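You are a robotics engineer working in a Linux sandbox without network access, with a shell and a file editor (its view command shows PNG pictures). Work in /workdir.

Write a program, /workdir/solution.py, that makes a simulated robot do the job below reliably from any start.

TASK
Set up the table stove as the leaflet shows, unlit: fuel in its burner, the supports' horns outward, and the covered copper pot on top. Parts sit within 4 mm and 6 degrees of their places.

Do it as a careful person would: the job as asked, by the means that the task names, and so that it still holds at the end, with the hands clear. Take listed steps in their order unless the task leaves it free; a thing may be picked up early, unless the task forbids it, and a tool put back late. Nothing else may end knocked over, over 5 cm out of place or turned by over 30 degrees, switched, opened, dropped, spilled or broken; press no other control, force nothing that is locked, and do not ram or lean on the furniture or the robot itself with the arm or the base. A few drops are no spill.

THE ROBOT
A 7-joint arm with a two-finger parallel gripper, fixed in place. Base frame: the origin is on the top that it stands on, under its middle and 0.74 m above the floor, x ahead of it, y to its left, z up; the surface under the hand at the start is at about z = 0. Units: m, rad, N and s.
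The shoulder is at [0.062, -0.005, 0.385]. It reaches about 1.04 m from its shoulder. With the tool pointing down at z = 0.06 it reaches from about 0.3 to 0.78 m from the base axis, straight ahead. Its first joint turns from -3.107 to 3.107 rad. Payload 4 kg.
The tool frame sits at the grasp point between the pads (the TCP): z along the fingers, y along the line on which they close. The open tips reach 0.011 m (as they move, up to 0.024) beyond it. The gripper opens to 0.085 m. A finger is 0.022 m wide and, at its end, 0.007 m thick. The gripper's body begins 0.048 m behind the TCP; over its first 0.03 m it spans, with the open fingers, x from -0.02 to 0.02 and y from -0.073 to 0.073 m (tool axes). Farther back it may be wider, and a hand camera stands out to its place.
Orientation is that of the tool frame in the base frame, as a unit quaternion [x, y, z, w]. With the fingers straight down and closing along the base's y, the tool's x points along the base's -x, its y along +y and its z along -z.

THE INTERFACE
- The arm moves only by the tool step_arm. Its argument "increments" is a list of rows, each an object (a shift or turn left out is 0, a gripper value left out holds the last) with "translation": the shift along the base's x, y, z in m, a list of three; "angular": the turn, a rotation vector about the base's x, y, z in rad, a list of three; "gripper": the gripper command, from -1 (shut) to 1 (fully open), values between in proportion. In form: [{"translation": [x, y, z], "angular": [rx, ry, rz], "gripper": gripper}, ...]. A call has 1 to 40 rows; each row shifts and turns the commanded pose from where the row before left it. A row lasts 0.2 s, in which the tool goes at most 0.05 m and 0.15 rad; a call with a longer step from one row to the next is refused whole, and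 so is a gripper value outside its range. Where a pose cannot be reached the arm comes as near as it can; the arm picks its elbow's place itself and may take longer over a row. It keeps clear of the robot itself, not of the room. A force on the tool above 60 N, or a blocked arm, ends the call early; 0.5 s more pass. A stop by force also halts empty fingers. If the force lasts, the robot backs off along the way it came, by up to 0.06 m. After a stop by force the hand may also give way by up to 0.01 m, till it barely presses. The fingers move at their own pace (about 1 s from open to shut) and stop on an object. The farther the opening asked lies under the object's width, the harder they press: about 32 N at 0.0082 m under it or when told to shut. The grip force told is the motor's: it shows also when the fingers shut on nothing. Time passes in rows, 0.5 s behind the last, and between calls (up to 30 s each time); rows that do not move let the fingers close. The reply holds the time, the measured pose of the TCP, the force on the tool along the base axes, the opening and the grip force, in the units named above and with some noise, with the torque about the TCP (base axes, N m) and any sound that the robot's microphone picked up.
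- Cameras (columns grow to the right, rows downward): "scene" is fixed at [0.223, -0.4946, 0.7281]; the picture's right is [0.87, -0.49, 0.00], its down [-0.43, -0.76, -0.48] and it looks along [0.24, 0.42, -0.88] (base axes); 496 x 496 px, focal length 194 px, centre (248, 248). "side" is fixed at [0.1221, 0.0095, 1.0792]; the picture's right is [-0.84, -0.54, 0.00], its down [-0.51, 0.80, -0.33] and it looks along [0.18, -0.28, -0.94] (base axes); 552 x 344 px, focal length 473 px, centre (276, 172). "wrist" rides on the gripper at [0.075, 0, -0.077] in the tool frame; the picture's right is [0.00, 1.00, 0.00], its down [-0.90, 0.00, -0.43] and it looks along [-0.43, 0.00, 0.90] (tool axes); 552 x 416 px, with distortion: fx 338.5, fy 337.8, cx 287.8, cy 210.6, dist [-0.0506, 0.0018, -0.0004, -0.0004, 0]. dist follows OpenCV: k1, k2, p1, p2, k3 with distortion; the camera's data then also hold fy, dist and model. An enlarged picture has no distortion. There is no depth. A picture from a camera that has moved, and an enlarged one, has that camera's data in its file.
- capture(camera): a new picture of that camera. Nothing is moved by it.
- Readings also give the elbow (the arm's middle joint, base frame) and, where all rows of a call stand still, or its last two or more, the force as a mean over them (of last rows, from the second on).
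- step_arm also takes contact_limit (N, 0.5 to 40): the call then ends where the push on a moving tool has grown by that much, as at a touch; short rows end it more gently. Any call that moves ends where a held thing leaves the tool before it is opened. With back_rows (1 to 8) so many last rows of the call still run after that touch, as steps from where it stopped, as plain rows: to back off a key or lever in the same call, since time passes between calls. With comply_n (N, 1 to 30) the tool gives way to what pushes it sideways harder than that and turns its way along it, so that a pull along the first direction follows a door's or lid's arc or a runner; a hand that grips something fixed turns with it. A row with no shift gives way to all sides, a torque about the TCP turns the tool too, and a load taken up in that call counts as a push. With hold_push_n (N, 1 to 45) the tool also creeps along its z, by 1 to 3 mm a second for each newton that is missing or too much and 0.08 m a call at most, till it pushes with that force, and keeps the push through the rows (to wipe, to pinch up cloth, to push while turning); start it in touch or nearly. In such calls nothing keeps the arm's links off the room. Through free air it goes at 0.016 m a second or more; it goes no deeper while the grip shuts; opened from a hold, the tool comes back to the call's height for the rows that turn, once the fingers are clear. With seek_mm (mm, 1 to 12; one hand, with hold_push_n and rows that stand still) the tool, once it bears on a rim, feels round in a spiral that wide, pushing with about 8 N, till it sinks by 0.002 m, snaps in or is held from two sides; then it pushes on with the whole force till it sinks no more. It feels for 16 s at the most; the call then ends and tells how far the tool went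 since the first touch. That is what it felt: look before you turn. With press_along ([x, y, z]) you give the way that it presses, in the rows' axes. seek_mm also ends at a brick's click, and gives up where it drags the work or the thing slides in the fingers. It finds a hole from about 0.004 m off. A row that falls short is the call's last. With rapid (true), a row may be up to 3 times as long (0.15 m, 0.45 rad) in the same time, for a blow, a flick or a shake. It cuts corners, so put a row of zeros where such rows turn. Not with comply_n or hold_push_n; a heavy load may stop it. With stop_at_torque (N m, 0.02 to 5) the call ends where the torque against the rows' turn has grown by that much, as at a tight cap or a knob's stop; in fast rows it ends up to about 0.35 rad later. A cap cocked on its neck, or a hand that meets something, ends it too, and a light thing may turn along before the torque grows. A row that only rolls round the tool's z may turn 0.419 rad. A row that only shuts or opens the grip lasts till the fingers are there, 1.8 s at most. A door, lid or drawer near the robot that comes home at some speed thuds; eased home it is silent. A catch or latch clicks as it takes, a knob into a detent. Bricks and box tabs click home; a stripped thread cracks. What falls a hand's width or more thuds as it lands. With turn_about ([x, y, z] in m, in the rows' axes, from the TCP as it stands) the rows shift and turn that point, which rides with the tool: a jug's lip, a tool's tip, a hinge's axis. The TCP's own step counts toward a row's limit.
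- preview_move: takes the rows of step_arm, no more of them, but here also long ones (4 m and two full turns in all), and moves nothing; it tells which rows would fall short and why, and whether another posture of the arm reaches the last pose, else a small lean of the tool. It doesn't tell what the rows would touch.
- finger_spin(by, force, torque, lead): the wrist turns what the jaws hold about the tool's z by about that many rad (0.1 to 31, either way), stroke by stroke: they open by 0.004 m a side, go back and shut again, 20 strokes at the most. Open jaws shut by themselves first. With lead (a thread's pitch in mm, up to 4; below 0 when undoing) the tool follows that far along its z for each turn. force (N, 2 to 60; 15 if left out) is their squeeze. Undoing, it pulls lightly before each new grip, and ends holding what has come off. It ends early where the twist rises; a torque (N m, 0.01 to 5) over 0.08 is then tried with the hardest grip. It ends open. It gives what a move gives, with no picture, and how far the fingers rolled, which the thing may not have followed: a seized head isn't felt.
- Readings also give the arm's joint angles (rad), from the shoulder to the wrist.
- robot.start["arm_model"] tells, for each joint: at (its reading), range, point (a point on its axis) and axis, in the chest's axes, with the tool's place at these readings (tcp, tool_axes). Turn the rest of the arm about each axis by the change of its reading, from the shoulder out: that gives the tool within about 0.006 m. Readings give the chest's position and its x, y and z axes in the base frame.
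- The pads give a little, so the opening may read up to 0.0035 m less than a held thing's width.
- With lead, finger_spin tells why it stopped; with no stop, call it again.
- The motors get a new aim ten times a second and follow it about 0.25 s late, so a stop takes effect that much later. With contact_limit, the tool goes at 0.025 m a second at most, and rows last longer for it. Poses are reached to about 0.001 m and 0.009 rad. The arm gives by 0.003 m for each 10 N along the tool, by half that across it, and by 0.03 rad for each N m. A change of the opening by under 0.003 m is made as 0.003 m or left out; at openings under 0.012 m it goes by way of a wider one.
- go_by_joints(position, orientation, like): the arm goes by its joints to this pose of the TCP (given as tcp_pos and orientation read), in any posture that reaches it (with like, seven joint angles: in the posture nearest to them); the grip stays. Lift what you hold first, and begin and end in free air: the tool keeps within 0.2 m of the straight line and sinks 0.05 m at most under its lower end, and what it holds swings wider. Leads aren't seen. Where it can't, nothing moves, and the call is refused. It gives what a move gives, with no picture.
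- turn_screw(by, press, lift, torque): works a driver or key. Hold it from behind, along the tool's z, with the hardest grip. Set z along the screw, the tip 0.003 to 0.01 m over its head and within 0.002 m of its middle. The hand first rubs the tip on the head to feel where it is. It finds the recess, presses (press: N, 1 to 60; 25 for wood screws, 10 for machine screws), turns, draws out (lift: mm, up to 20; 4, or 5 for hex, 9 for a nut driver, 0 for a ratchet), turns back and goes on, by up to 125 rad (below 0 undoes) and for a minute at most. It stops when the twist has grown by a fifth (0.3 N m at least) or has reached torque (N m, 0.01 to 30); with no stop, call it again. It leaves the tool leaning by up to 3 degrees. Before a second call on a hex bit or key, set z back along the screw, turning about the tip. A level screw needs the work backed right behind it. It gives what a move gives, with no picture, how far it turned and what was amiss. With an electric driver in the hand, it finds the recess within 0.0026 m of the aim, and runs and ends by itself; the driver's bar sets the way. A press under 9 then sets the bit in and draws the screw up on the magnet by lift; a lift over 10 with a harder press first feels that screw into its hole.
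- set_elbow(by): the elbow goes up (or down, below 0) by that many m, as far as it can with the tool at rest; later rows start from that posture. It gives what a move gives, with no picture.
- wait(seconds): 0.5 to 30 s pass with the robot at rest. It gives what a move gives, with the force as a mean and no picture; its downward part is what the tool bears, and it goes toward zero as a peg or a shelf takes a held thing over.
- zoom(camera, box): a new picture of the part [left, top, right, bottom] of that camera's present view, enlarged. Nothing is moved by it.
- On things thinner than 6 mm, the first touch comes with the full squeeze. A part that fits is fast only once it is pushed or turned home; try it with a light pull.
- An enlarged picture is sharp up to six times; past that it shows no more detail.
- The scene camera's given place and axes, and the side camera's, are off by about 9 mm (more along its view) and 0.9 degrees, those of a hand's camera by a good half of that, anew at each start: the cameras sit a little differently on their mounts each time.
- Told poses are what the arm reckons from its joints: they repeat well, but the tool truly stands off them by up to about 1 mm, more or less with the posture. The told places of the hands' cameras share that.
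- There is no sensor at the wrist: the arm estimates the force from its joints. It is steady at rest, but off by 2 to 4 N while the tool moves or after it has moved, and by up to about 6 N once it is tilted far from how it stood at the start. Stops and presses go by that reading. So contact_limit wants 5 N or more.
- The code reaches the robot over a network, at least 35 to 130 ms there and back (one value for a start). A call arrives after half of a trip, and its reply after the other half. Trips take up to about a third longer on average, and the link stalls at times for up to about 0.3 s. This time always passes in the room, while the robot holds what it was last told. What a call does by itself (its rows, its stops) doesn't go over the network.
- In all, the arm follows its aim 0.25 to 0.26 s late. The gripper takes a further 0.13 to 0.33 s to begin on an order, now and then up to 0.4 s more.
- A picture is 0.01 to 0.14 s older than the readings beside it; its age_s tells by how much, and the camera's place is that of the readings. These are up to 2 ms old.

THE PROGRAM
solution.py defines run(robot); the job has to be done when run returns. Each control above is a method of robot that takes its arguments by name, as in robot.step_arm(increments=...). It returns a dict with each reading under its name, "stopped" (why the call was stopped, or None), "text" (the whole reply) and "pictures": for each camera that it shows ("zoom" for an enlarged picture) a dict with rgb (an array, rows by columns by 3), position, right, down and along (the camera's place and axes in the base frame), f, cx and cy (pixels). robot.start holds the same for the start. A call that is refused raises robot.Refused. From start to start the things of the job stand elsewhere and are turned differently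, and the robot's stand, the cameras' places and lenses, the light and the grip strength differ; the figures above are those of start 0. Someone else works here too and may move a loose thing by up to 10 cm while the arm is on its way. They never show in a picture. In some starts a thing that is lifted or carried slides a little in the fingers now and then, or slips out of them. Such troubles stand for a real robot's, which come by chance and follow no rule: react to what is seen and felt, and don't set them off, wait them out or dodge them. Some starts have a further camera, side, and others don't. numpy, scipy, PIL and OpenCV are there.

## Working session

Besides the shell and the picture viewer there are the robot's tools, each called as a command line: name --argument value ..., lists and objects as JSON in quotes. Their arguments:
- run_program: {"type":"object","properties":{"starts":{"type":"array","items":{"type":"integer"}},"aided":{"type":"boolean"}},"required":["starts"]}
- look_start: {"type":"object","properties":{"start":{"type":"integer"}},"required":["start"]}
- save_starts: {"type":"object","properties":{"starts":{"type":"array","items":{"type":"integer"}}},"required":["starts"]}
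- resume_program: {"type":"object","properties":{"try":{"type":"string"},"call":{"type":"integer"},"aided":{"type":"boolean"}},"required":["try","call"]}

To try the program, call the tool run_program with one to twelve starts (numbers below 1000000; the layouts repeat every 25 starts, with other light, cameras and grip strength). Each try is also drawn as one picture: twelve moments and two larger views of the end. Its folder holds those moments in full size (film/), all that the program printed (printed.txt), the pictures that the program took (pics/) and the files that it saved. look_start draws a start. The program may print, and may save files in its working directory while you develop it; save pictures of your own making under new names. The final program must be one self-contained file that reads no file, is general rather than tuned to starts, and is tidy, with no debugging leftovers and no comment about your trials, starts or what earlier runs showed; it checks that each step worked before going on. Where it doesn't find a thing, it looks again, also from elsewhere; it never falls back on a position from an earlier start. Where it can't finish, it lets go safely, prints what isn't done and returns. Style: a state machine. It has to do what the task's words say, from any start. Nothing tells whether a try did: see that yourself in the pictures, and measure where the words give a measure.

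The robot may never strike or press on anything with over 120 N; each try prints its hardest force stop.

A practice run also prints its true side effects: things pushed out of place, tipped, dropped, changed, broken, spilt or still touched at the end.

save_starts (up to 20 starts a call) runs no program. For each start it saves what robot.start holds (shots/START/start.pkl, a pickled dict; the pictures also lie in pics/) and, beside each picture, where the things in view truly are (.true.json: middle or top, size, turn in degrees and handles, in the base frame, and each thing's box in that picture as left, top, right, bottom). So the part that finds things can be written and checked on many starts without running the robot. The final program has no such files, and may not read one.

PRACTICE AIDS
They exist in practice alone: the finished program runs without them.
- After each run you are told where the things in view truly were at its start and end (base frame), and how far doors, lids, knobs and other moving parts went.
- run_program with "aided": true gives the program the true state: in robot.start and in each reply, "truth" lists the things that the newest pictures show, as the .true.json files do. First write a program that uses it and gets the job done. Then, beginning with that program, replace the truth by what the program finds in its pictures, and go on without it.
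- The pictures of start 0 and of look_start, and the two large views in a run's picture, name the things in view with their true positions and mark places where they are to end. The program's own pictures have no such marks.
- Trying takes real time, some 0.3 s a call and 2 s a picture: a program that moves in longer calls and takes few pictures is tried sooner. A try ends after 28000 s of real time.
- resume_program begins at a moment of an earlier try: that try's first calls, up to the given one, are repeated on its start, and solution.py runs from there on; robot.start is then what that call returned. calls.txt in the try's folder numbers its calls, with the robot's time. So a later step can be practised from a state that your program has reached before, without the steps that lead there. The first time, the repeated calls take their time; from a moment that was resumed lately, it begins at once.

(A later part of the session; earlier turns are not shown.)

run_program --starts '[333,348,400,401,402,403,404,405,406,407,409,410]'

```text
start 333: the program ran to its end; ended at 460 s after 290 calls; force stops 0; side effects: none; picture: runs/023_start333/film.png
truly, at the start (base frame, m): stove base middle [0.43, 0.349, 0.021], turned -3.0 degrees; fuel cup middle [0.377, 0.177, 0.012], turned -83.0 degrees; fuel block middle [0.228, 0.336, 0.014], turned 19.0 degrees; flame spreader middle [0.193, 0.445, 0.026], turned -123.0 degrees; pot support middle [0.585, 0.132, 0.05], turned 119.0 degrees; pot support middle [0.621, 0.153, 0.05], turned 119.0 degrees; pot support middle [0.658, 0.173, 0.05], turned 119.0 degrees; pot support middle [0.694, 0.194, 0.05], turned 119.0 degrees; trivet ring middle [0.163, 0.221, 0.007], turned -1.0 degrees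; copper pot middle [0.682, 0.367, 0.028], turned -7.0 degrees; wooden pot lid middle [0.034, 0.468, 0.017], turned 98.0 degrees; leaflet middle [0.5, 0.567, 0.133], turned 0.0 degrees
truly, at the end (base frame, m): stove base middle [0.43, 0.349, 0.021], turned -3.0 degrees; fuel cup middle [0.431, 0.35, 0.046], turned -56.0 degrees; fuel block middle [0.43, 0.349, 0.057], turned -24.0 degrees; flame spreader middle [0.431, 0.349, 0.06], turned -173.0 degrees; pot support middle [0.364, 0.353, 0.062], turned 177.0 degrees; pot support middle [0.434, 0.415, 0.062], turned 87.0 degrees; pot support middle [0.426, 0.283, 0.062], turned -93.0 degrees; pot support middle [0.496, 0.345, 0.062], turned -2.0 degrees; trivet ring middle [0.431, 0.349, 0.103], turned -78.0 degrees; copper pot middle [0.431, 0.349, 0.129], turned -3.0 degrees; wooden pot lid middle [0.431, 0.351, 0.167], turned 65.0 degrees; leaflet middle [0.5, 0.567, 0.133], turned 0.0 degrees; support holder middle [0.64, 0.162, 0.011], turned 29.0 degrees
camera [1.6, 3.2, 4.3, -0.1, -0.2, 0.3] found 7
#52 go_by_joints stopped: the held thing left the tool; the commanded pose is now the measured one 0.0
place: the fuel block has slipped
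#62 found ['0.58 375 371 53 up 0.32 0.95 -0.06']
#75 step_arm stopped: stopped in row 9: the held thing left the tool; the commanded pose is now the measured one 0.0
regrasp: the fuel block has to be taken anew
place: the pot support has shifted in the fingers
The stove is set up.
calls 291 t 459.5 wall 624

start 348: the program ran to its end; ended at 376 s after 267 calls; force stops 0; side effects: none; picture: runs/023_start348/film.png
truly, at the start (base frame, m): stove base middle [0.478, 0.242, 0.021], turned -5.0 degrees; fuel cup middle [0.449, 0.056, 0.012], turned -84.0 degrees; fuel block middle [0.318, 0.159, 0.014], turned -81.0 degrees; flame spreader middle [0.304, 0.283, 0.026], turned -167.0 degrees; pot support middle [0.636, 0.132, 0.05], turned 60.0 degrees; pot support middle [0.673, 0.111, 0.05], turned 60.0 degrees; pot support middle [0.709, 0.091, 0.05], turned 60.0 degrees; pot support middle [0.746, 0.07, 0.05], turned 60.0 degrees; trivet ring middle [0.171, 0.21, 0.007], turned -3.0 degrees; copper pot middle [0.715, 0.301, 0.028], turned 7.0 degrees; wooden pot lid middle [0.12, 0.431, 0.017], turned 37.0 degrees; support holder middle [0.691, 0.1, 0.011], turned -30.0 degrees
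truly, at the end (base frame, m): stove base middle [0.478, 0.242, 0.021], turned -5.0 degrees; fuel cup middle [0.478, 0.242, 0.046], turned -63.0 degrees; fuel block middle [0.477, 0.241, 0.057], turned -117.0 degrees; flame spreader middle [0.478, 0.242, 0.06], turned -156.0 degrees; pot support middle [0.483, 0.307, 0.062], turned 86.0 degrees; pot support middle [0.544, 0.237, 0.062], turned -6.0 degrees; pot support middle [0.413, 0.248, 0.062], turned 176.0 degrees; pot support middle [0.473, 0.176, 0.062], turned -95.0 degrees; trivet ring middle [0.479, 0.242, 0.103], turned -53.0 degrees; copper pot middle [0.479, 0.243, 0.129], turned -5.0 degrees; wooden pot lid middle [0.479, 0.242, 0.167], turned 47.0 degrees; leaflet middle [0.51, 0.524, 0.133], turned 0.0 degrees; support holder middle [0.69, 0.1, 0.011], turned -30.0 degrees
camera [-3.1, -5.9, 2.8, 0.3, 0.2, -0.0] found 7
pick: the fuel cup is not between the fingers
The stove is set up.
calls 268 t 375.8 wall 522

start 400: the program ran to its end; ended at 390 s after 258 calls; force stops 0; side effects: none; picture: runs/023_start400/film.png
truly, at the start (base frame, m): stove base middle [0.262, -0.324, 0.021], turned 180.0 degrees; fuel cup middle [0.425, -0.298, 0.012], turned -129.0 degrees; fuel block middle [0.36, -0.076, 0.014], turned 29.0 degrees; flame spreader middle [0.432, -0.4, 0.026], turned -178.0 degrees; pot support middle [0.086, -0.239, 0.05], turned -92.0 degrees; pot support middle [0.044, -0.238, 0.05], turned -92.0 degrees; pot support middle [0.002, -0.236, 0.05], turned -92.0 degrees; pot support middle [-0.04, -0.234, 0.05], turned -92.0 degrees; trivet ring middle [0.53, -0.152, 0.007], turned 161.0 degrees; copper pot middle [0.021, -0.362, 0.028], turned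 -178.0 degrees; wooden pot lid middle [0.595, -0.418, 0.017], turned 5.0 degrees; leaflet middle [0.27, -0.563, 0.133], turned 179.0 degrees; support holder middle [0.023, -0.236, 0.011], turned 178.0 degrees
truly, at the end (base frame, m): stove base middle [0.262, -0.324, 0.021], turned 180.0 degrees; fuel cup middle [0.262, -0.324, 0.046], turned -129.0 degrees; fuel block middle [0.262, -0.324, 0.057], turned -60.0 degrees; flame spreader middle [0.262, -0.324, 0.06], turned -177.0 degrees; pot support middle [0.196, -0.324, 0.062], turned 179.0 degrees; pot support middle [0.263, -0.258, 0.062], turned 90.0 degrees; pot support middle [0.262, -0.391, 0.062], turned -90.0 degrees; pot support middle [0.328, -0.325, 0.062], turned 0.0 degrees; trivet ring middle [0.263, -0.324, 0.103], turned 146.0 degrees; copper pot middle [0.263, -0.325, 0.129], turned -180.0 degrees; wooden pot lid middle [0.262, -0.325, 0.167], turned -84.0 degrees; leaflet middle [0.27, -0.563, 0.133], turned 179.0 degrees; support holder middle [0.023, -0.236, 0.011], turned 178.0 degrees
camera [-0.0, -0.0, 9.1, -0.2, 0.2, -0.7] found 7
The stove is set up.
calls 259 t 389.8 wall 554

start 401: the program ran to its end; ended at 396 s after 255 calls; force stops 0; side effects: none; picture: runs/023_start401/film.png
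truly, at the start (base frame, m): stove base middle [0.36, -0.348, 0.021], turned 0.0 degrees; fuel cup middle [0.205, -0.122, 0.012], turned -94.0 degrees; fuel block middle [0.318, -0.094, 0.014], turned 125.0 degrees; flame spreader middle [0.512, -0.417, 0.026], turned -180.0 degrees; pot support middle [0.188, -0.225, 0.05], turned -81.0 degrees; pot support middle [0.146, -0.231, 0.05], turned -81.0 degrees; pot support middle [0.105, -0.237, 0.05], turned -81.0 degrees; pot support middle [0.063, -0.244, 0.05], turned -81.0 degrees; trivet ring middle [0.65, -0.216, 0.007], turned 176.0 degrees; copper pot middle [0.145, -0.365, 0.028], turned 180.0 degrees; wooden pot lid middle [0.726, -0.508, 0.017], turned -146.0 degrees
truly, at the end (base frame, m): stove base middle [0.36, -0.348, 0.021], turned 0.0 degrees; fuel cup middle [0.361, -0.349, 0.046], turned -34.0 degrees; flame spreader middle [0.36, -0.348, 0.06], turned 150.0 degrees; pot support middle [0.36, -0.282, 0.062], turned 90.0 degrees; pot support middle [0.359, -0.414, 0.062], turned -91.0 degrees; pot support middle [0.295, -0.347, 0.062], turned 179.0 degrees; pot support middle [0.426, -0.349, 0.062], turned 0.0 degrees; trivet ring middle [0.361, -0.349, 0.103], turned 175.0 degrees; copper pot middle [0.361, -0.35, 0.129], turned -180.0 degrees; wooden pot lid middle [0.36, -0.349, 0.167], turned -116.0 degrees; leaflet middle [0.337, -0.567, 0.133], turned 180.0 degrees; support holder middle [0.126, -0.234, 0.011], turned -172.0 degrees
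camera [0.8, 1.6, 1.4, 0.3, 0.5, -0.1] found 7
The stove is set up.
calls 256 t 395.6 wall 587

start 402: the program ran to its end; ended at 391 s after 251 calls; force stops 0; side effects: none; picture: runs/023_start402/film.png
truly, at the start (base frame, m): stove base middle [0.494, -0.082, 0.021], turned -35.0 degrees; fuel cup middle [0.389, -0.247, 0.012], turned -166.0 degrees; fuel block middle [0.254, -0.243, 0.014], turned -93.0 degrees; flame spreader middle [0.446, 0.184, 0.026], turned -9.0 degrees; pot support middle [0.535, -0.304, 0.05], turned 59.0 degrees; pot support middle [0.571, -0.326, 0.05], turned 59.0 degrees; pot support middle [0.607, -0.348, 0.05], turned 59.0 degrees; pot support middle [0.643, -0.37, 0.05], turned 59.0 degrees; trivet ring middle [0.296, 0.027, 0.007], turned -39.0 degrees; copper pot middle [0.717, -0.244, 0.028], turned -38.0 degrees; wooden pot lid middle [0.221, 0.237, 0.017], turned 21.0 degrees; support holder middle [0.589, -0.338, 0.011], turned -31.0 degrees
truly, at the end (base frame, m): stove base middle [0.494, -0.082, 0.021], turned -35.0 degrees; fuel cup middle [0.495, -0.083, 0.046], turned -171.0 degrees; fuel block middle [0.494, -0.082, 0.057], turned -128.0 degrees; flame spreader middle [0.494, -0.082, 0.06], turned -29.0 degrees; pot support middle [0.533, -0.028, 0.062], turned 55.0 degrees; pot support middle [0.548, -0.12, 0.062], turned -35.0 degrees; pot support middle [0.44, -0.044, 0.062], turned 145.0 degrees; pot support middle [0.455, -0.136, 0.062], turned -125.0 degrees; trivet ring middle [0.495, -0.083, 0.103], turned 16.0 degrees; copper pot middle [0.493, -0.083, 0.129], turned -36.0 degrees; wooden pot lid middle [0.493, -0.082, 0.167], turned 30.0 degrees; leaflet middle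 [0.76, 0.046, 0.133], turned -46.0 degrees; support holder middle [0.588, -0.338, 0.011], turned -31.0 degrees
camera [-1.9, -2.7, -1.8, 0.3, -0.2, -0.0] found 7
The stove is set up.
calls 252 t 391.2 wall 529

start 403: the program ran to its end; ended at 339 s after 256 calls; force stops 0; side effects: none; picture: runs/023_start403/film.png
truly, at the start (base frame, m): stove base middle [0.316, -0.443, 0.021], turned -77.0 degrees; fuel cup middle [0.133, -0.423, 0.012], turned -123.0 degrees; fuel block middle [0.068, -0.328, 0.014], turned 112.0 degrees; flame spreader middle [0.393, -0.272, 0.026], turned -102.0 degrees; pot support middle [0.076, -0.544, 0.05], turned 31.0 degrees; pot support middle [0.097, -0.58, 0.05], turned 31.0 degrees; pot support middle [0.119, -0.616, 0.05], turned 31.0 degrees; pot support middle [0.141, -0.652, 0.05], turned 31.0 degrees; trivet ring middle [0.256, -0.163, 0.007], turned -87.0 degrees; copper pot middle [0.364, -0.732, 0.028], turned 101.0 degrees; wooden pot lid middle [0.544, -0.07, 0.017], turned -54.0 degrees; support holder middle [0.107, -0.598, 0.011], turned -59.0 degrees
truly, at the end (base frame, m): stove base middle [0.316, -0.443, 0.021], turned -77.0 degrees; flame spreader middle [0.316, -0.443, 0.06], turned -134.0 degrees; pot support middle [0.302, -0.379, 0.062], turned 103.0 degrees; pot support middle [0.38, -0.429, 0.062], turned 13.0 degrees; pot support middle [0.33, -0.508, 0.062], turned -77.0 degrees; pot support middle [0.252, -0.458, 0.062], turned -167.0 degrees; trivet ring middle [0.316, -0.444, 0.103], turned -180.0 degrees; copper pot middle [0.316, -0.444, 0.129], turned 103.0 degrees; wooden pot lid middle [0.316, -0.443, 0.167], turned -145.0 degrees; leaflet middle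 [0.574, -0.46, 0.133], turned -90.0 degrees; support holder middle [0.107, -0.598, 0.011], turned -59.0 degrees
camera [1.2, 1.1, 2.1, -0.8, 0.1, -0.6] found 7
The stove is set up.
calls 257 t 339.5 wall 467

start 404: the program ran to its end; ended at 367 s after 256 calls; force stops 0; side effects: none; picture: runs/023_start404/film.png
truly, at the start (base frame, m): stove base middle [0.375, 0.339, 0.021], turned 13.0 degrees; fuel cup middle [0.22, 0.104, 0.012], turned -173.0 degrees; fuel block middle [-0.012, 0.438, 0.014], turned 159.0 degrees; flame spreader middle [0.374, 0.081, 0.026], turned -60.0 degrees; pot support middle [0.652, 0.223, 0.05], turned 89.0 degrees; pot support middle [0.694, 0.222, 0.05], turned 89.0 degrees; pot support middle [0.736, 0.222, 0.05], turned 89.0 degrees; pot support middle [0.778, 0.221, 0.05], turned 89.0 degrees; trivet ring middle [0.146, 0.267, 0.007], turned 13.0 degrees; copper pot middle [0.691, 0.363, 0.028], turned -9.0 degrees; wooden pot lid middle [0.159, 0.457, 0.017], turned 92.0 degrees; leaflet middle [0.46, 0.574, 0.133], turned 0.0 degrees
truly, at the end (base frame, m): stove base middle [0.375, 0.339, 0.021], turned 13.0 degrees; fuel cup middle [0.375, 0.34, 0.046], turned 124.0 degrees; fuel block middle [0.375, 0.338, 0.057], turned 171.0 degrees; flame spreader middle [0.375, 0.338, 0.06], turned -16.0 degrees; pot support middle [0.36, 0.402, 0.062], turned 103.0 degrees; pot support middle [0.31, 0.324, 0.062], turned -167.0 degrees; pot support middle [0.439, 0.354, 0.062], turned 13.0 degrees; pot support middle [0.39, 0.274, 0.062], turned -77.0 degrees; trivet ring middle [0.375, 0.339, 0.103], turned -64.0 degrees; copper pot middle [0.374, 0.337, 0.129], turned 13.0 degrees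; wooden pot lid middle [0.375, 0.338, 0.167], turned 60.0 degrees; leaflet middle [0.46, 0.574, 0.133], turned 0.0 degrees
camera [-2.5, -3.1, 0.8, -0.1, -0.5, -0.0] found 7
The stove is set up.
calls 257 t 366.8 wall 516

start 405: the program ran to its end; ended at 419 s after 265 calls; force stops 0; side effects: none; picture: runs/023_start405/film.png
truly, at the start (base frame, m): stove base middle [0.342, -0.139, 0.021], turned -89.0 degrees; fuel cup middle [0.183, 0.026, 0.012], turned -26.0 degrees; fuel block middle [0.205, -0.207, 0.014], turned -27.0 degrees; flame spreader middle [0.376, 0.021, 0.026], turned 17.0 degrees; pot support middle [0.238, -0.309, 0.05], turned -19.0 degrees; pot support middle [0.224, -0.349, 0.05], turned -19.0 degrees; pot support middle [0.211, -0.389, 0.05], turned -19.0 degrees; pot support middle [0.197, -0.429, 0.05], turned -19.0 degrees; trivet ring middle [0.239, 0.162, 0.007], turned -85.0 degrees; copper pot middle [0.381, -0.41, 0.028], turned -94.0 degrees; wooden pot lid middle [0.432, 0.278, 0.017], turned 65.0 degrees; leaflet middle [0.574, -0.16, 0.133], turned -90.0 degrees
truly, at the end (base frame, m): stove base middle [0.342, -0.139, 0.021], turned -89.0 degrees; fuel cup middle [0.341, -0.139, 0.046], turned -11.0 degrees; fuel block middle [0.342, -0.139, 0.057], turned -45.0 degrees; flame spreader middle [0.341, -0.138, 0.06], turned -28.0 degrees; pot support middle [0.408, -0.138, 0.062], turned 1.0 degrees; pot support middle [0.341, -0.073, 0.062], turned 91.0 degrees; pot support middle [0.343, -0.204, 0.062], turned -89.0 degrees; pot support middle [0.275, -0.139, 0.062], turned -179.0 degrees; trivet ring middle [0.342, -0.139, 0.103], turned -114.0 degrees; copper pot middle [0.343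, -0.139, 0.129], turned -89.0 degrees; wooden pot lid middle [0.342, -0.138, 0.167], turned -55.0 degrees; leaflet middle [0.574, -0.16, 0.133], turned -90.0 degrees; support holder middle [0.217, -0.368, 0.011], turned -109.0 degrees
camera [-2.2, -1.1, 5.1, -0.0, -0.7, 0.2] found 7
place: the pot support has shifted in the fingers
#119 step_arm stopped: stopped in row 4: the held thing left the tool; the commanded pose is now the measured one 0.0
pick: stopped in row 4: the held thing left the tool; the commanded pose is now the measured one
#129 found ['0.50 224 -348 50 up 0.00 0.00 1.00']
The stove is set up.
calls 266 t 419.1 wall 602

start 406: the program ran to its end; ended at 415 s after 267 calls; force stops 0; side effects: none; picture: runs/023_start406/film.png
truly, at the start (base frame, m): stove base middle [0.394, 0.075, 0.021], turned -35.0 degrees; fuel cup middle [0.248, 0.167, 0.012], turned 51.0 degrees; fuel block middle [0.255, 0.27, 0.014], turned 140.0 degrees; flame spreader middle [0.184, 0.033, 0.026], turned 65.0 degrees; pot support middle [0.463, -0.164, 0.05], turned 25.0 degrees; pot support middle [0.481, -0.202, 0.05], turned 25.0 degrees; pot support middle [0.499, -0.24, 0.05], turned 25.0 degrees; pot support middle [0.517, -0.278, 0.05], turned 25.0 degrees; trivet ring middle [0.115, 0.282, 0.007], turned -43.0 degrees; copper pot middle [0.597, -0.071, 0.028], turned -47.0 degrees; wooden pot lid middle [0.267, 0.513, 0.017], turned -163.0 degrees
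truly, at the end (base frame, m): stove base middle [0.394, 0.075, 0.021], turned -35.0 degrees; fuel cup middle [0.394, 0.075, 0.046], turned 46.0 degrees; flame spreader middle [0.395, 0.076, 0.06], turned 104.0 degrees; pot support middle [0.432, 0.129, 0.062], turned 55.0 degrees; pot support middle [0.34, 0.113, 0.062], turned 145.0 degrees; pot support middle [0.448, 0.037, 0.062], turned -35.0 degrees; pot support middle [0.357, 0.02, 0.062], turned -125.0 degrees; trivet ring middle [0.395, 0.076, 0.103], turned -62.0 degrees; copper pot middle [0.395, 0.074, 0.129], turned -35.0 degrees; wooden pot lid middle [0.394, 0.075, 0.167], turned 87.0 degrees; leaflet middle [0.608, 0.187, 0.133], turned -45.0 degrees; support holder middle [0.489, -0.221, 0.011], turned -65.0 degrees
camera [2.4, -0.0, -0.9, -0.3, -0.1, -0.1] found 7
#119 step_arm stopped: stopped in row 4: the held thing left the tool; the commanded pose is now the measured one 0.0
pick: stopped in row 4: the held thing left the tool; the commanded pose is now the measured one
#130 found ['0.63 481 -201 50 up 0.00 0.00 1.00']
The stove is set up.
calls 268 t 414.9 wall 586

start 407: the program ran to its end; ended at 435 s after 284 calls; force stops 0; side effects: none; picture: runs/023_start407/film.png
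truly, at the start (base frame, m): stove base middle [0.453, 0.121, 0.021], turned -95.0 degrees; fuel cup middle [0.237, 0.126, 0.012], turned 143.0 degrees; fuel block middle [0.403, 0.274, 0.014], turned 61.0 degrees; flame spreader middle [0.312, 0.487, 0.026], turned 7.0 degrees; pot support middle [0.603, 0.08, 0.05], turned 105.0 degrees; pot support middle [0.644, 0.09, 0.05], turned 105.0 degrees; pot support middle [0.684, 0.101, 0.05], turned 105.0 degrees; pot support middle [0.725, 0.112, 0.05], turned 105.0 degrees; trivet ring middle [0.217, 0.273, 0.007], turned -2.0 degrees; copper pot middle [0.697, 0.312, 0.028], turned 6.0 degrees; wooden pot lid middle [0.145, 0.548, 0.017], turned -166.0 degrees; support holder middle [0.664, 0.095, 0.011], turned 15.0 degrees
truly, at the end (base frame, m): stove base middle [0.453, 0.121, 0.021], turned -95.0 degrees; fuel cup middle [0.453, 0.121, 0.046], turned 63.0 degrees; fuel block middle [0.453, 0.121, 0.057], turned 56.0 degrees; flame spreader middle [0.454, 0.121, 0.06], turned -28.0 degrees; pot support middle [0.458, 0.187, 0.062], turned 86.0 degrees; pot support middle [0.519, 0.115, 0.062], turned -5.0 degrees; pot support middle [0.387, 0.126, 0.062], turned 175.0 degrees; pot support middle [0.448, 0.056, 0.062], turned -95.0 degrees; trivet ring middle [0.454, 0.121, 0.103], turned -52.0 degrees; copper pot middle [0.454, 0.123, 0.129], turned -4.0 degrees; wooden pot lid middle [0.454, 0.122, 0.167], turned 174.0 degrees; support holder middle [0.664, 0.095, 0.011], turned 15.0 degrees
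camera [2.9, 8.2, 3.1, -0.0, -0.1, 0.0] found 7
#117 step_arm stopped: stopped in row 4: the held thing left the tool; the commanded pose is now the measured one 0.0
pick: stopped in row 4: the held thing left the tool; the commanded pose is now the measured one
#128 found ['0.62 644 91 50 up 0.00 0.00 1.00']
pick: the wooden pot lid is not between the fingers
The stove is set up.
calls 285 t 434.8 wall 603

start 409: the program ran to its end; ended at 440 s after 269 calls; force stops 0; side effects: none; picture: runs/023_start409/film.png
truly, at the start (base frame, m): stove base middle [0.301, -0.144, 0.021], turned 176.0 degrees; fuel cup middle [0.245, 0.048, 0.012], turned -151.0 degrees; fuel block middle [0.375, 0.008, 0.014], turned 72.0 degrees; flame spreader middle [0.354, 0.102, 0.026], turned -92.0 degrees; pot support middle [0.122, -0.241, 0.05], turned -32.0 degrees; pot support middle [0.1, -0.277, 0.05], turned -32.0 degrees; pot support middle [0.078, -0.313, 0.05], turned -32.0 degrees; pot support middle [0.055, -0.348, 0.05], turned -32.0 degrees; trivet ring middle [0.226, 0.201, 0.007], turned -86.0 degrees; copper pot middle [0.344, -0.478, 0.028], turned -117.0 degrees; wooden pot lid middle [0.513, 0.212, 0.017], turned 140.0 degrees; leaflet middle [0.574, -0.16, 0.133], turned -90.0 degrees
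truly, at the end (base frame, m): stove base middle [0.301, -0.144, 0.021], turned 176.0 degrees; fuel cup middle [0.301, -0.144, 0.046], turned -139.0 degrees; fuel block middle [0.302, -0.144, 0.057], turned 53.0 degrees; flame spreader middle [0.301, -0.144, 0.06], turned -125.0 degrees; pot support middle [0.367, -0.148, 0.062], turned -3.0 degrees; pot support middle [0.306, -0.078, 0.062], turned 86.0 degrees; pot support middle [0.297, -0.211, 0.062], turned -94.0 degrees; pot support middle [0.236, -0.14, 0.062], turned 176.0 degrees; trivet ring middle [0.301, -0.145, 0.103], turned -165.0 degrees; copper pot middle [0.301, -0.144, 0.129], turned -95.0 degrees; wooden pot lid middle [0.302, -0.145, 0.167], turned 136.0 degrees; leaflet middle [0.574, -0.16, 0.133], turned -90.0 degrees; support holder middle [0.088, -0.294, 0.011], turned -122.0 degrees
camera [4.2, 0.4, -4.2, -0.2, -0.1, 0.3] found 7
#164 step_arm stopped: stopped in row 4: the held thing left the tool; the commanded pose is now the measured one 0.0
pick: stopped in row 4: the held thing left the tool; the commanded pose is now the measured one
#172 found ['0.58 55 -348 50 up 0.00 0.00 1.00']
place: the pot support has shifted in the fingers
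The stove is set up.
calls 270 t 440.2 wall 606

start 410: the program ran to its end; ended at 387 s after 252 calls; force stops 0; side effects: none; picture: runs/023_start410/film.png
truly, at the start (base frame, m): stove base middle [0.3, -0.434, 0.021], turned -89.0 degrees; fuel cup middle [0.116, -0.383, 0.012], turned 12.0 degrees; fuel block middle [0.246, -0.291, 0.014], turned -53.0 degrees; flame spreader middle [0.36, -0.264, 0.026], turned 25.0 degrees; pot support middle [0.135, -0.551, 0.05], turned -6.0 degrees; pot support middle [0.131, -0.592, 0.05], turned -6.0 degrees; pot support middle [0.127, -0.634, 0.05], turned -6.0 degrees; pot support middle [0.123, -0.676, 0.05], turned -6.0 degrees; trivet ring middle [0.127, -0.227, 0.007], turned -83.0 degrees; copper pot middle [0.324, -0.664, 0.028], turned -98.0 degrees; wooden pot lid middle [0.359, -0.031, 0.017], turned -89.0 degrees; leaflet middle [0.574, -0.46, 0.133], turned -90.0 degrees
truly, at the end (base frame, m): stove base middle [0.3, -0.434, 0.021], turned -89.0 degrees; fuel cup middle [0.3, -0.434, 0.046], turned 13.0 degrees; fuel block middle [0.3, -0.434, 0.057], turned -83.0 degrees; flame spreader middle [0.3, -0.434, 0.06], turned -4.0 degrees; pot support middle [0.366, -0.433, 0.062], turned 1.0 degrees; pot support middle [0.299, -0.368, 0.062], turned 91.0 degrees; pot support middle [0.301, -0.5, 0.062], turned -89.0 degrees; pot support middle [0.233, -0.435, 0.062], turned -179.0 degrees; trivet ring middle [0.3, -0.435, 0.103], turned -8.0 degrees; copper pot middle [0.299, -0.434, 0.129], turned -90.0 degrees; wooden pot lid middle [0.299, -0.433, 0.167], turned -88.0 degrees; leaflet middle [0.574, -0.46, 0.133], turned -90.0 degrees; support holder middle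 [0.128, -0.613, 0.011], turned -96.0 degrees
camera [0.6, -0.2, 0.5, 0.2, 0.1, 0.1] found 7
place: the pot support has shifted in the fingers
The stove is set up.
calls 253 t 386.5 wall 539
```

View /workdir/runs/023_start333/film.png

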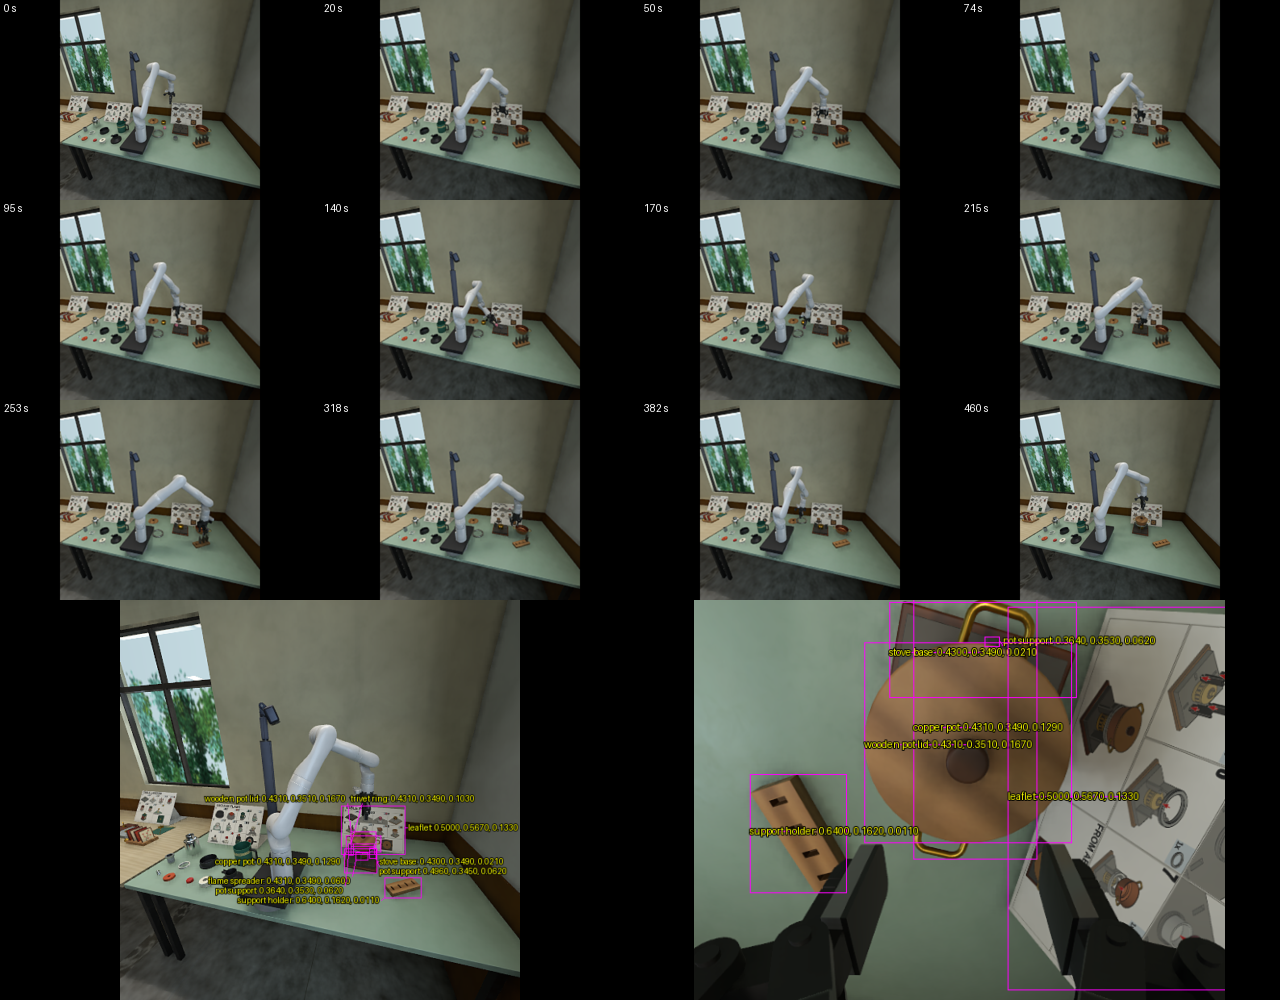

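```bash
cd /workdir && rm -rf src_023 && cp -r src src_023 && cat src/a_geometry.py src/c_hand.py; sed -n 290,316p src/f_job.py; sed -n 252,268p src/d_vision.py
```

```text
"""Sets up the table stove: fuel cup, fuel, flame spreader, supports, trivet ring, pot and lid.

Parts are found by fitting their known shapes to the wrist camera's pictures, on the table, in the
hand and in place. Lengths are in mm, angles in rad, and poses are 4 x 4 matrices in the base frame.
"""
import copy
import dataclasses
import functools
import itertools
import operator

import cv2
import numpy as np
from scipy.spatial.transform import Rotation

DEG = np.pi / 180
UPRIGHT = np.eye(4)
first = operator.itemgetter(0)


# ---------------------------------------------------------------- poses

def at(x=0.0, y=0.0, z=0.0):
    pose = np.eye(4)
    pose[:3, 3] = x, y, z
    return pose


def turn(x=0.0, y=0.0, z=0.0):
    pose = np.eye(4)
    pose[:3, :3] = cv2.Rodrigues(np.array([x, y, z], float))[0]
    return pose


HALF_TURN = turn(z=np.pi)


def offset(six):
    return at(*six[:3]) @ turn(*six[3:])


def inverse(pose):
    back = np.eye(4)
    back[:3, :3] = pose[:3, :3].T
    back[:3, 3] = -pose[:3, 3] @ pose[:3, :3]
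    return back


def apply(pose, points):
    return points @ pose[:3, :3].T + pose[:3, 3]


def rotation_of(pose):
    return Rotation.from_matrix(pose[:3, :3]).as_rotvec()


def heading(pose):
    return np.arctan2(pose[1, 0], pose[0, 0])


def turned_like(pose, model):
    """The pose, turned by quarter turns about its z to face as nearly as it can like the model."""
    return pose @ turn(z=np.round((heading(model) - heading(pose)) / (np.pi / 2)) * np.pi / 2)


def length(vectors):
    return np.linalg.norm(vectors, axis=-1)


def unit(vectors):
    return vectors / np.maximum(length(vectors), 1e-9)[..., None]


def wrap(angle):
    return (angle + np.pi) % (2 * np.pi) - np.pi


def alike(a, b, distance, angle):
    return length(a[:3, 3] - b[:3, 3]) < distance and length(rotation_of(a @ inverse(b))) < angle


def between(a, b):
    return np.arccos(np.clip(a @ b, -1, 1))


# ---------------------------------------------------------------- shapes

def segment(a, b, step):
    """Points along a straight edge, each with the piece of the edge that it stands for."""
    a, b = np.asarray(a, float), np.asarray(b, float)
    count = max(int(length(b - a) / step), 1)
    points = a + np.outer((np.arange(count) + 1) / (count + 1), b - a)
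    return np.hstack([points, np.tile((b - a) / (count + 1), (count, 1))])


def circle(radius, z, step):
    angle = np.linspace(0, 2 * np.pi, max(int(2 * np.pi * radius / step), 8), endpoint=False)
    cos, sin, zero = np.cos(angle), np.sin(angle), 0 * angle
    arc = 2 * np.pi * radius / len(angle)
    return np.stack([radius * cos, radius * sin, z + zero, -arc * sin, arc * cos, zero], 1)


def carry_edges(pose, edges):
    return np.hstack([apply(pose, edges[:, :3]), edges[:, 3:] @ pose[:3, :3].T])


class Solid:
    """A body of one material, made from a flat outline."""

    def __init__(self, material, outline):
        self.material = material
        self.outline = np.array(outline, float)
        self.low, self.high = self.outline.min(0) - 4, self.outline.max(0) + 4
        self.cell = max(0.2, (self.high - self.low).max() / 500)
        grid = np.stack(np.meshgrid(*(np.arange(a, b + self.cell, self.cell)
                                      for a, b in zip(self.low, self.high)), indexing='ij'), -1)
        nearest, inside = np.inf, False
        for a, b in self.sides():
            along = np.clip((grid - a) @ (b - a) / ((b - a) @ (b - a)), 0, 1)
            if self.is_face(a, b):
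                nearest = np.minimum(nearest, length(grid - a - along[..., None] * (b - a)))
            if a[1] != b[1]:
                crossing = a[0] + (grid[..., 1] - a[1]) * (b[0] - a[0]) / (b[1] - a[1])
                inside = inside ^ (((a[1] > grid[..., 1]) != (b[1] > grid[..., 1])) & (grid[..., 0] < crossing))
        self.field = np.where(inside, -nearest, nearest)

    def sides(self):
        return zip(self.outline, np.roll(self.outline, -1, 0))

    def is_face(self, a, b):
        return True

    def flat_distance(self, u, v):
        near_u, near_v = np.clip(u, self.low[0], self.high[0]), np.clip(v, self.low[1], self.high[1])
        inner = self.field[((near_u - self.low[0]) / self.cell + 0.5).astype(int),
                           ((near_v - self.low[1]) / self.cell + 0.5).astype(int)]
        return inner + np.hypot(u - near_u, v - near_v)


class Turned(Solid):
    """An outline (radius, z), anticlockwise, turned round z.

    Of its corners, the `rims` show as edges from any side, the `soft` ones only against what lies behind them.
    """

    def __init__(self, material, outline, rims=(), soft=()):
        super().__init__(material, outline)
        self.rims, self.soft = rims, soft

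    def is_face(self, a, b):
        return a[0] > 0 or b[0] > 0

    def distance(self, points):
        return self.flat_distance(np.maximum(np.hypot(points[..., 0], points[..., 1]), 0.2), points[..., 2])

    def skin(self, step):
        return np.vstack([circle(r, z, step)[:, :3] for a, b in self.sides() if self.is_face(a, b)
                          for r, z in segment(a, b, step)[:, :2]])

    def corners(self, step):
        return np.vstack([circle(r, z, step)[:, :3] for r, z in self.outline if r > 0])

    def edges(self, eye, step):
        found = [circle(*self.outline[k], step) for k in self.rims]
        for k in self.soft:
            rim, (radius, z) = circle(*self.outline[k], step), self.outline[k]
            sight = np.stack([z - eye[2] + 0 * rim[:, 0], rim[:, :2] @ eye[:2] / radius - radius], 1)
            found.append(rim[(sight @ np.diff(self.outline[k - 1:k + 2], axis=0).T).prod(1) < 0])
        for a, b in self.sides():
            if b[1] - a[1] > 5:
                grazing = (a[0] + (b[0] - a[0]) / (b[1] - a[1]) * (eye[2] - a[1])) / (np.hypot(*eye[:2]) + 1e-6)
                for side in (-1, 1) if abs(grazing) < 0.95 else ():
                    swing = turn(z=np.arctan2(eye[1], eye[0]) + side * np.arccos(grazing))
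                    found.append(segment(*apply(swing, np.array([[a[0], 0, a[1]], [b[0], 0, b[1]]])), step))
        return np.vstack(found or [np.zeros((0, 6))])


class Slab(Solid):
    """An outline (x, z) drawn out along y, between the two ends."""

    def __init__(self, material, outline, ends):
        super().__init__(material, outline)
        self.ends = ends

    def distance(self, points):
        flat = self.flat_distance(points[..., 0], points[..., 2])
        across = np.maximum(self.ends[0] - points[..., 1], points[..., 1] - self.ends[1])
        return np.hypot(np.maximum(flat, 0), np.maximum(across, 0)) + np.minimum(np.maximum(flat, across), 0)

    def skin(self, step):
        rim = np.vstack([segment(a, b, step)[:, :2] for a, b in self.sides()])
        face = np.array(list(itertools.product(*(segment([a], [b], step)[:, 0]
                                                 for a, b in zip(self.outline.min(0), self.outline.max(0))))))
        face = face[self.flat_distance(*face.T) < -1]
        return np.vstack([np.insert(rim, 1, y, 1) for y in segment(self.ends[:1], self.ends[1:], step)[:, 0]]
                         + [np.insert(face, 1, y, 1) for y in self.ends])

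    def corners(self, step):
        return np.vstack([self.edges(None, step)[:, :3]] + [np.insert(self.outline, 1, y, 1) for y in self.ends])

    def edges(self, eye, step):
        found = []
        for a, b in self.sides():
            found.append(segment(*(np.insert(a, 1, y) for y in self.ends), step))
            found += [segment(np.insert(a, 1, y), np.insert(b, 1, y), step) for y in self.ends]
        return np.vstack(found)


def box(material, x, y, z):
    return Slab(material, [(x[0], z[0]), (x[1], z[0]), (x[1], z[1]), (x[0], z[1])], y)


class Wire:
    """A round wire, bent along a line of points."""

    def __init__(self, material, line, radius):
        self.material, self.radius = material, radius
        self.pieces = list(zip(line, line[1:]))

    def core(self, step):
        return np.vstack([segment(a, b, step)[:, :3] for a, b in self.pieces])

    def distance(self, points):
        return np.min([length(points - a - np.clip((points - a) @ (b - a) / ((b - a) @ (b - a)), 0, 1)[..., None] * (b - a))
                       for a, b in self.pieces], 0) - self.radius

    def skin(self, step):
        return self.core(step) + [0, 0, self.radius]

    def corners(self, step):
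        return np.vstack([self.core(step) + way * self.radius for way in (*np.eye(3), *-np.eye(3))])

    def edges(self, eye, step):
        sides = [(a, b, unit(np.cross(b - a, eye - a)) * self.radius) for a, b in self.pieces]
        return np.vstack([segment(a + way * side, b + way * side, step) for a, b, side in sides for way in (1, -1)])


class Moved:
    """A solid at another pose."""

    def __init__(self, solid, pose):
        self.solid, self.pose, self.back, self.material = solid, pose, inverse(pose), solid.material

    def distance(self, points):
        return self.solid.distance(apply(self.back, points))

    def skin(self, step):
        return apply(self.pose, self.solid.skin(step))

    def corners(self, step):
        return apply(self.pose, self.solid.corners(step))

    def edges(self, eye, step):
        return carry_edges(self.pose, self.solid.edges(apply(self.back, eye), step))


class Shape:
    """Solids that make up one thing, and the corners of the holes in its top. Its origin is under its middle.

    It looks the same again after a turn by `period` about its z; a round shape has the period 0.
    """

    def __init__(self, name, period, solids, holes=()):
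        self.name, self.period, self.solids, self.holes = name, period, solids, holes
        self.material = solids[0].material
        self.corners = np.vstack([solid.corners(6) for solid in solids])
        self.outline = self.corners[::max(len(self.corners) // 60, 1)]
        self.height = self.corners[:, 2].max()
        self.radius = length(self.corners[:, :2]).max()
        self.middle = np.array([0, 0, self.height / 2])
        self.reach = length(self.corners - self.middle).max()
        self.skins = [(solid.material, solid.skin(self.reach / 8)) for solid in solids]

    def plus(self, other, pose):
        return Shape(self.name, 2 * np.pi, self.solids + [Moved(solid, pose) for solid in other.solids], self.holes)

    def distance(self, points):
        return np.min([solid.distance(points) for solid in self.solids], 0)

    def edges(self, eye, step):
        return np.vstack([solid.edges(eye, step) for solid in self.solids]
                         + [segment(hole[k - 1], hole[k], step) for hole in self.holes for k in range(4)])


class Thing:
    """A shape and where it is."""

    def __init__(self, shape, pose):
        self.shape, self.pose = shape, pose

    @property
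    def middle(self):
        return apply(self.pose, self.shape.middle)

    @property
    def corners(self):
        return apply(self.pose, self.shape.corners)

    @property
    def bottom(self):
        return self.corners[:, 2].min()

    def distance(self, points):
        return self.shape.distance(apply(inverse(self.pose), points))


# ---------------------------------------------------------------- the arm and its hand

OPEN = 85.0
CAMERA_LEAN = 25  # degrees, toward the fingers
SHOULDER_POINT, UPPER_ARM, FOREARM, WRIST_TO_TOOL = np.array([60.0, 0, 385]), 420.8, 314.3, 309.5
ELBOW_RING = circle(65, 0, 35)[:, :3]
JOINT_LOW = np.array([-2.6, 0.03, -1.5, 0.3, -2.0, 0.2, -2.9])
JOINT_HIGH = np.array([1.6, 2.1, 1.5, 2.5, 2.0, 2.0, 2.9])
HAND_BOXES = np.array([[(-38, -38, -98), (38, 38, -70)], [(-55, -25, -115), (-30, 25, -70)],
                       [(40, -23, -115), (104, 23, -70)], [(30, -48, -165), (86, 48, -118)]])


def tip_reach(width):
    """How far the finger tips stand beyond the tool's point at this opening."""
    return -32.6 + np.sqrt(57.1 ** 2 - (width / 2 - 5.6) ** 2)


def finger_boxes(width):
    """The finger on the +y side as boxes (low corner, high corner) in the tool frame."""
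    pad, tip = width / 2, tip_reach(width)
    return np.array([[(-11, pad, tip - 37.5), (11, pad + 7, tip)],
                     [(-8, pad + 7, tip - 40), (8, pad + 13, tip - 6)],
                     [(-19.5, pad, tip - 60), (19.5, pad + 33, tip - 43)],
                     [(-19.5, 0, -98), (19.5, 63 + 10 * width / OPEN, -48)]])


def finger_distance(points, width):
    mirrored = np.stack([points[..., 0], np.abs(points[..., 1]), points[..., 2]], -1)
    return np.min([np.maximum(low - mirrored, mirrored - high).max(-1) for low, high in finger_boxes(width)], 0)


def box_points(low, high, step):
    axes = [np.linspace(a, b, int((b - a) / step) + 2) for a, b in zip(low, high)]
    points = np.array(list(itertools.product(*axes)))
    return points[((points == low) | (points == high)).any(1)]


@functools.lru_cache(maxsize=None)
def hand_points(width):
    """Points on the hand's and the wrist's surface in the tool frame, at an opening in whole mm."""
    finger = np.vstack([box_points(low, high, step) for (low, high), step in zip(finger_boxes(width), (6, 9, 14, 20))])
    body = [box_points(low, high, 22) for low, high in HAND_BOXES]
    wrist = [circle(48, -z, 25)[:, :3] for z in range(95, 360, 33)]
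    return np.vstack([finger, finger * [1, -1, 1], *body, *wrist])


def facing(yaw, tilt=0.0):
    """The tool pointing down with its camera toward `yaw`; a tilt swings the fingers toward the camera's side."""
    return turn(z=yaw) @ turn(y=-tilt) @ turn(x=np.pi)


def azimuth(point):
    return np.arctan2(point[1] - SHOULDER_POINT[1], point[0] - SHOULDER_POINT[0])


def around_arm(radius, angle):
    return np.array([SHOULDER_POINT[0] + radius * np.cos(angle), SHOULDER_POINT[1] + radius * np.sin(angle), 0])


def elbow_pose(joints):
    return at(*SHOULDER_POINT) @ turn(z=joints[0]) @ turn(y=joints[1]) @ turn(z=-joints[2]) @ at(z=UPPER_ARM)


def elbow_points(joints):
    return elbow_pose(joints)[:3, 3] + ELBOW_RING


def tool_pose(joints):
    wrist = elbow_pose(joints) @ turn(y=joints[3]) @ at(z=FOREARM) @ turn(z=-joints[4]) @ turn(y=joints[5])
    return wrist @ turn(z=np.pi - joints[6]) @ at(z=WRIST_TO_TOOL)


def spare(joints):
    """How far each joint is from the ends of its working range. The wrist may bend either way, but isn't kept straight."""
    angles = np.r_[joints[:5], abs(joints[5]), joints[6]]
    return np.minimum(angles - JOINT_LOW, JOINT_HIGH - angles)


def postures(pose):
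    """Joint angles that give the tool this pose, those with the elbow highest first."""
    span = pose[:3, 3] - WRIST_TO_TOOL * pose[:3, 2] - SHOULDER_POINT
    far, line = length(span), unit(span)
    bend = np.arccos(np.clip((far ** 2 - UPPER_ARM ** 2 - FOREARM ** 2) / (2 * UPPER_ARM * FOREARM), -1, 1))
    if not JOINT_LOW[3] <= bend <= JOINT_HIGH[3]:
        return
    rise = np.arccos((far ** 2 + UPPER_ARM ** 2 - FOREARM ** 2) / (2 * far * UPPER_ARM))
    up = unit(np.array([0, 0, 1]) - line * line[2])
    side = np.cross(line, up)
    for swivel in (0, 0.2, -0.2, 0.45, -0.45):
        upper = line * np.cos(rise) + np.sin(rise) * (up * np.cos(swivel) + side * np.sin(swivel))
        pan, second = np.arctan2(upper[1], upper[0]), np.arccos(upper[2])
        axes = turn(z=pan) @ turn(y=second)
        fore = (span - UPPER_ARM * upper) @ axes[:3, :3]
        third = -np.arctan2(fore[1], fore[0])
        rest = (axes @ turn(z=-third) @ turn(y=bend)).T @ pose
        fifth, sixth = -np.arctan2(rest[1, 2], rest[0, 2]), np.arccos(np.clip(rest[2, 2], -1, 1))
        seventh = wrap(np.pi - heading((turn(z=-fifth) @ turn(y=sixth)).T @ rest))
        if abs(fifth) > JOINT_HIGH[4]:
            fifth, sixth, seventh = wrap(fifth + np.pi), -sixth, wrap(seventh + np.pi)
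        joints = np.array([pan, second, third, bend, fifth, sixth, seventh])
        if spare(joints).min() >= 0:
            yield joints


def posture(pose):
    return next(postures(pose), None)


class Trouble(Exception):
    """Something didn't go as planned. The greater its weight, the fewer times it is borne."""

    def __init__(self, message, weight=1):
        super().__init__(message)
        self.weight = weight


class Arm:
    """The robot's controls in mm and poses, with its latest readings."""

    def __init__(self, robot):
        self.robot = robot
        self.note(robot.start)

    def note(self, reply):
        self.pose = at(*np.multiply(reply['tcp_pos'], 1000)) @ turn(*Rotation.from_quat(reply['orientation']).as_rotvec())
        self.joints = np.array(reply['joint angles'])
        self.width, self.squeeze = 1000 * reply['width'], reply['gripper_force']
        self.stopped = reply.get('stopped')

    def swing(self, goal):
        """Goes to a pose by the joints; where that is refused, it follows the same way in short straight pieces."""
        for joints in postures(goal):
            try:
                return self.note(self.robot.go_by_joints(position=(goal[:3, 3] / 1000).tolist(), like=joints.tolist(),
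                                                         orientation=Rotation.from_matrix(goal[:3, :3]).as_quat().tolist()))
            except self.robot.Refused:
                continue
        start, end = self.joints, posture(goal)
        for joints in np.linspace(start, end, int(np.abs(end - start).max() / 0.3) + 2)[1:]:
            pose = tool_pose(joints)
            self.slide(pose, pace=25, contact_limit=25)
            if self.stopped or not alike(self.pose, pose, 15, 0.1):
                raise Trouble('the arm finds no way there', 2)

    def slide(self, goal, pace=15.0, **feeling):
        """Goes straight to a pose, by at most `pace` in a row."""
        shift, swing = goal[:3, 3] - self.pose[:3, 3], rotation_of(goal @ inverse(self.pose))
        count = min(int(max(length(shift) / pace, length(swing) / 0.06)) + 1, 40)
        row = {'translation': (shift / count / 1000).tolist(), 'angular': (swing / count).tolist()}
        self.note(self.robot.step_arm(increments=[row] * count, **feeling))

    def grip(self, width):
        self.note(self.robot.step_arm(increments=[{'gripper': float(np.clip(2 * width / OPEN - 1, -1, 1))}]))

    def picture(self, camera):
        return self.robot.capture(camera=camera)['pictures'][camera]
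        step, others, options = self.step, self.things(self.source), []
        things = [*others, self.rack if self.from_rack else part]
        for grasp in grasps(step, step.tilts, step.pinch) if part.pose[2, 2] > 0.85 else fallen_grasps(step, part):
            pose = part.pose @ grasp
            joints = self.joints_at(pose)
            if joints is not None:
                end_on = part.shape is SUPPORT and unit((grasp @ self.camera)[:3, 3] - [0, 0, step.pinch])[2] > np.cos(15 * DEG)
                options.append((awkwardness(pose, joints, self.arm.joints) + 4 * end_on, grasp))

        def rate(grasp):
            pose = part.pose @ grasp
            way = along_way(hand_points(round(step.opening)), pose @ at(z=-APPROACH), pose)
            if posture(pose @ at(z=-APPROACH)) is None or posture(at(z=60) @ pose) is None or clearance(way, things).min() < 1.5:
                return np.inf
            return tightness(clearance(way, others).min(), 1.5) + plan_next(inverse(grasp), posture(pose), others, 2)[1]

        return cheapest(options, rate, 14)[0]

    def plan_drag(self, part):
        """Where to press on the part, and the shift that takes it into the open."""
        others, options = self.things(part), []
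        shifts = [(cost, shift) for cost, shift in ways_out(part, others) if self.is_on_table(part.middle + shift, 60)]
        shifts = [(cost + 6 * (self.choose_grasp(Thing(part.shape, at(*shift) @ part.pose)) is None), shift)
                  for cost, shift in sorted(shifts, key=first)[:24]]
        for cost, pose in touches(part):
            joints = self.joints_at(pose)
            if joints is not None and clearance(apply(pose, hand_points(0)), others) > 1:
    own, scaled = inverse(pivot) @ thing.pose, np.zeros(6)
    for window in windows:
        found = [view.correspondences(thing, others, window) for view in views]
        local = [apply(own @ inverse(thing.pose), points) for points, *_ in found]

        def misses(six):
            moved = pivot @ offset(six)
            return np.concatenate([((view.pixels(apply(moved, points)) - goals) * normals).sum(1)
                                   for view, points, (_, normals, goals, _) in zip(views, local, found)])

        scaled = robust_solve(misses, np.concatenate([f[3] for f in found]), scaled, spread, window / 3)
        thing.pose = pivot @ offset(scaled * spread) @ own
    return thing


def calibrate(views, base, camera):
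    """Refines the camera's pose on the hand and the base's place together, from views of the base from several sides."""
```

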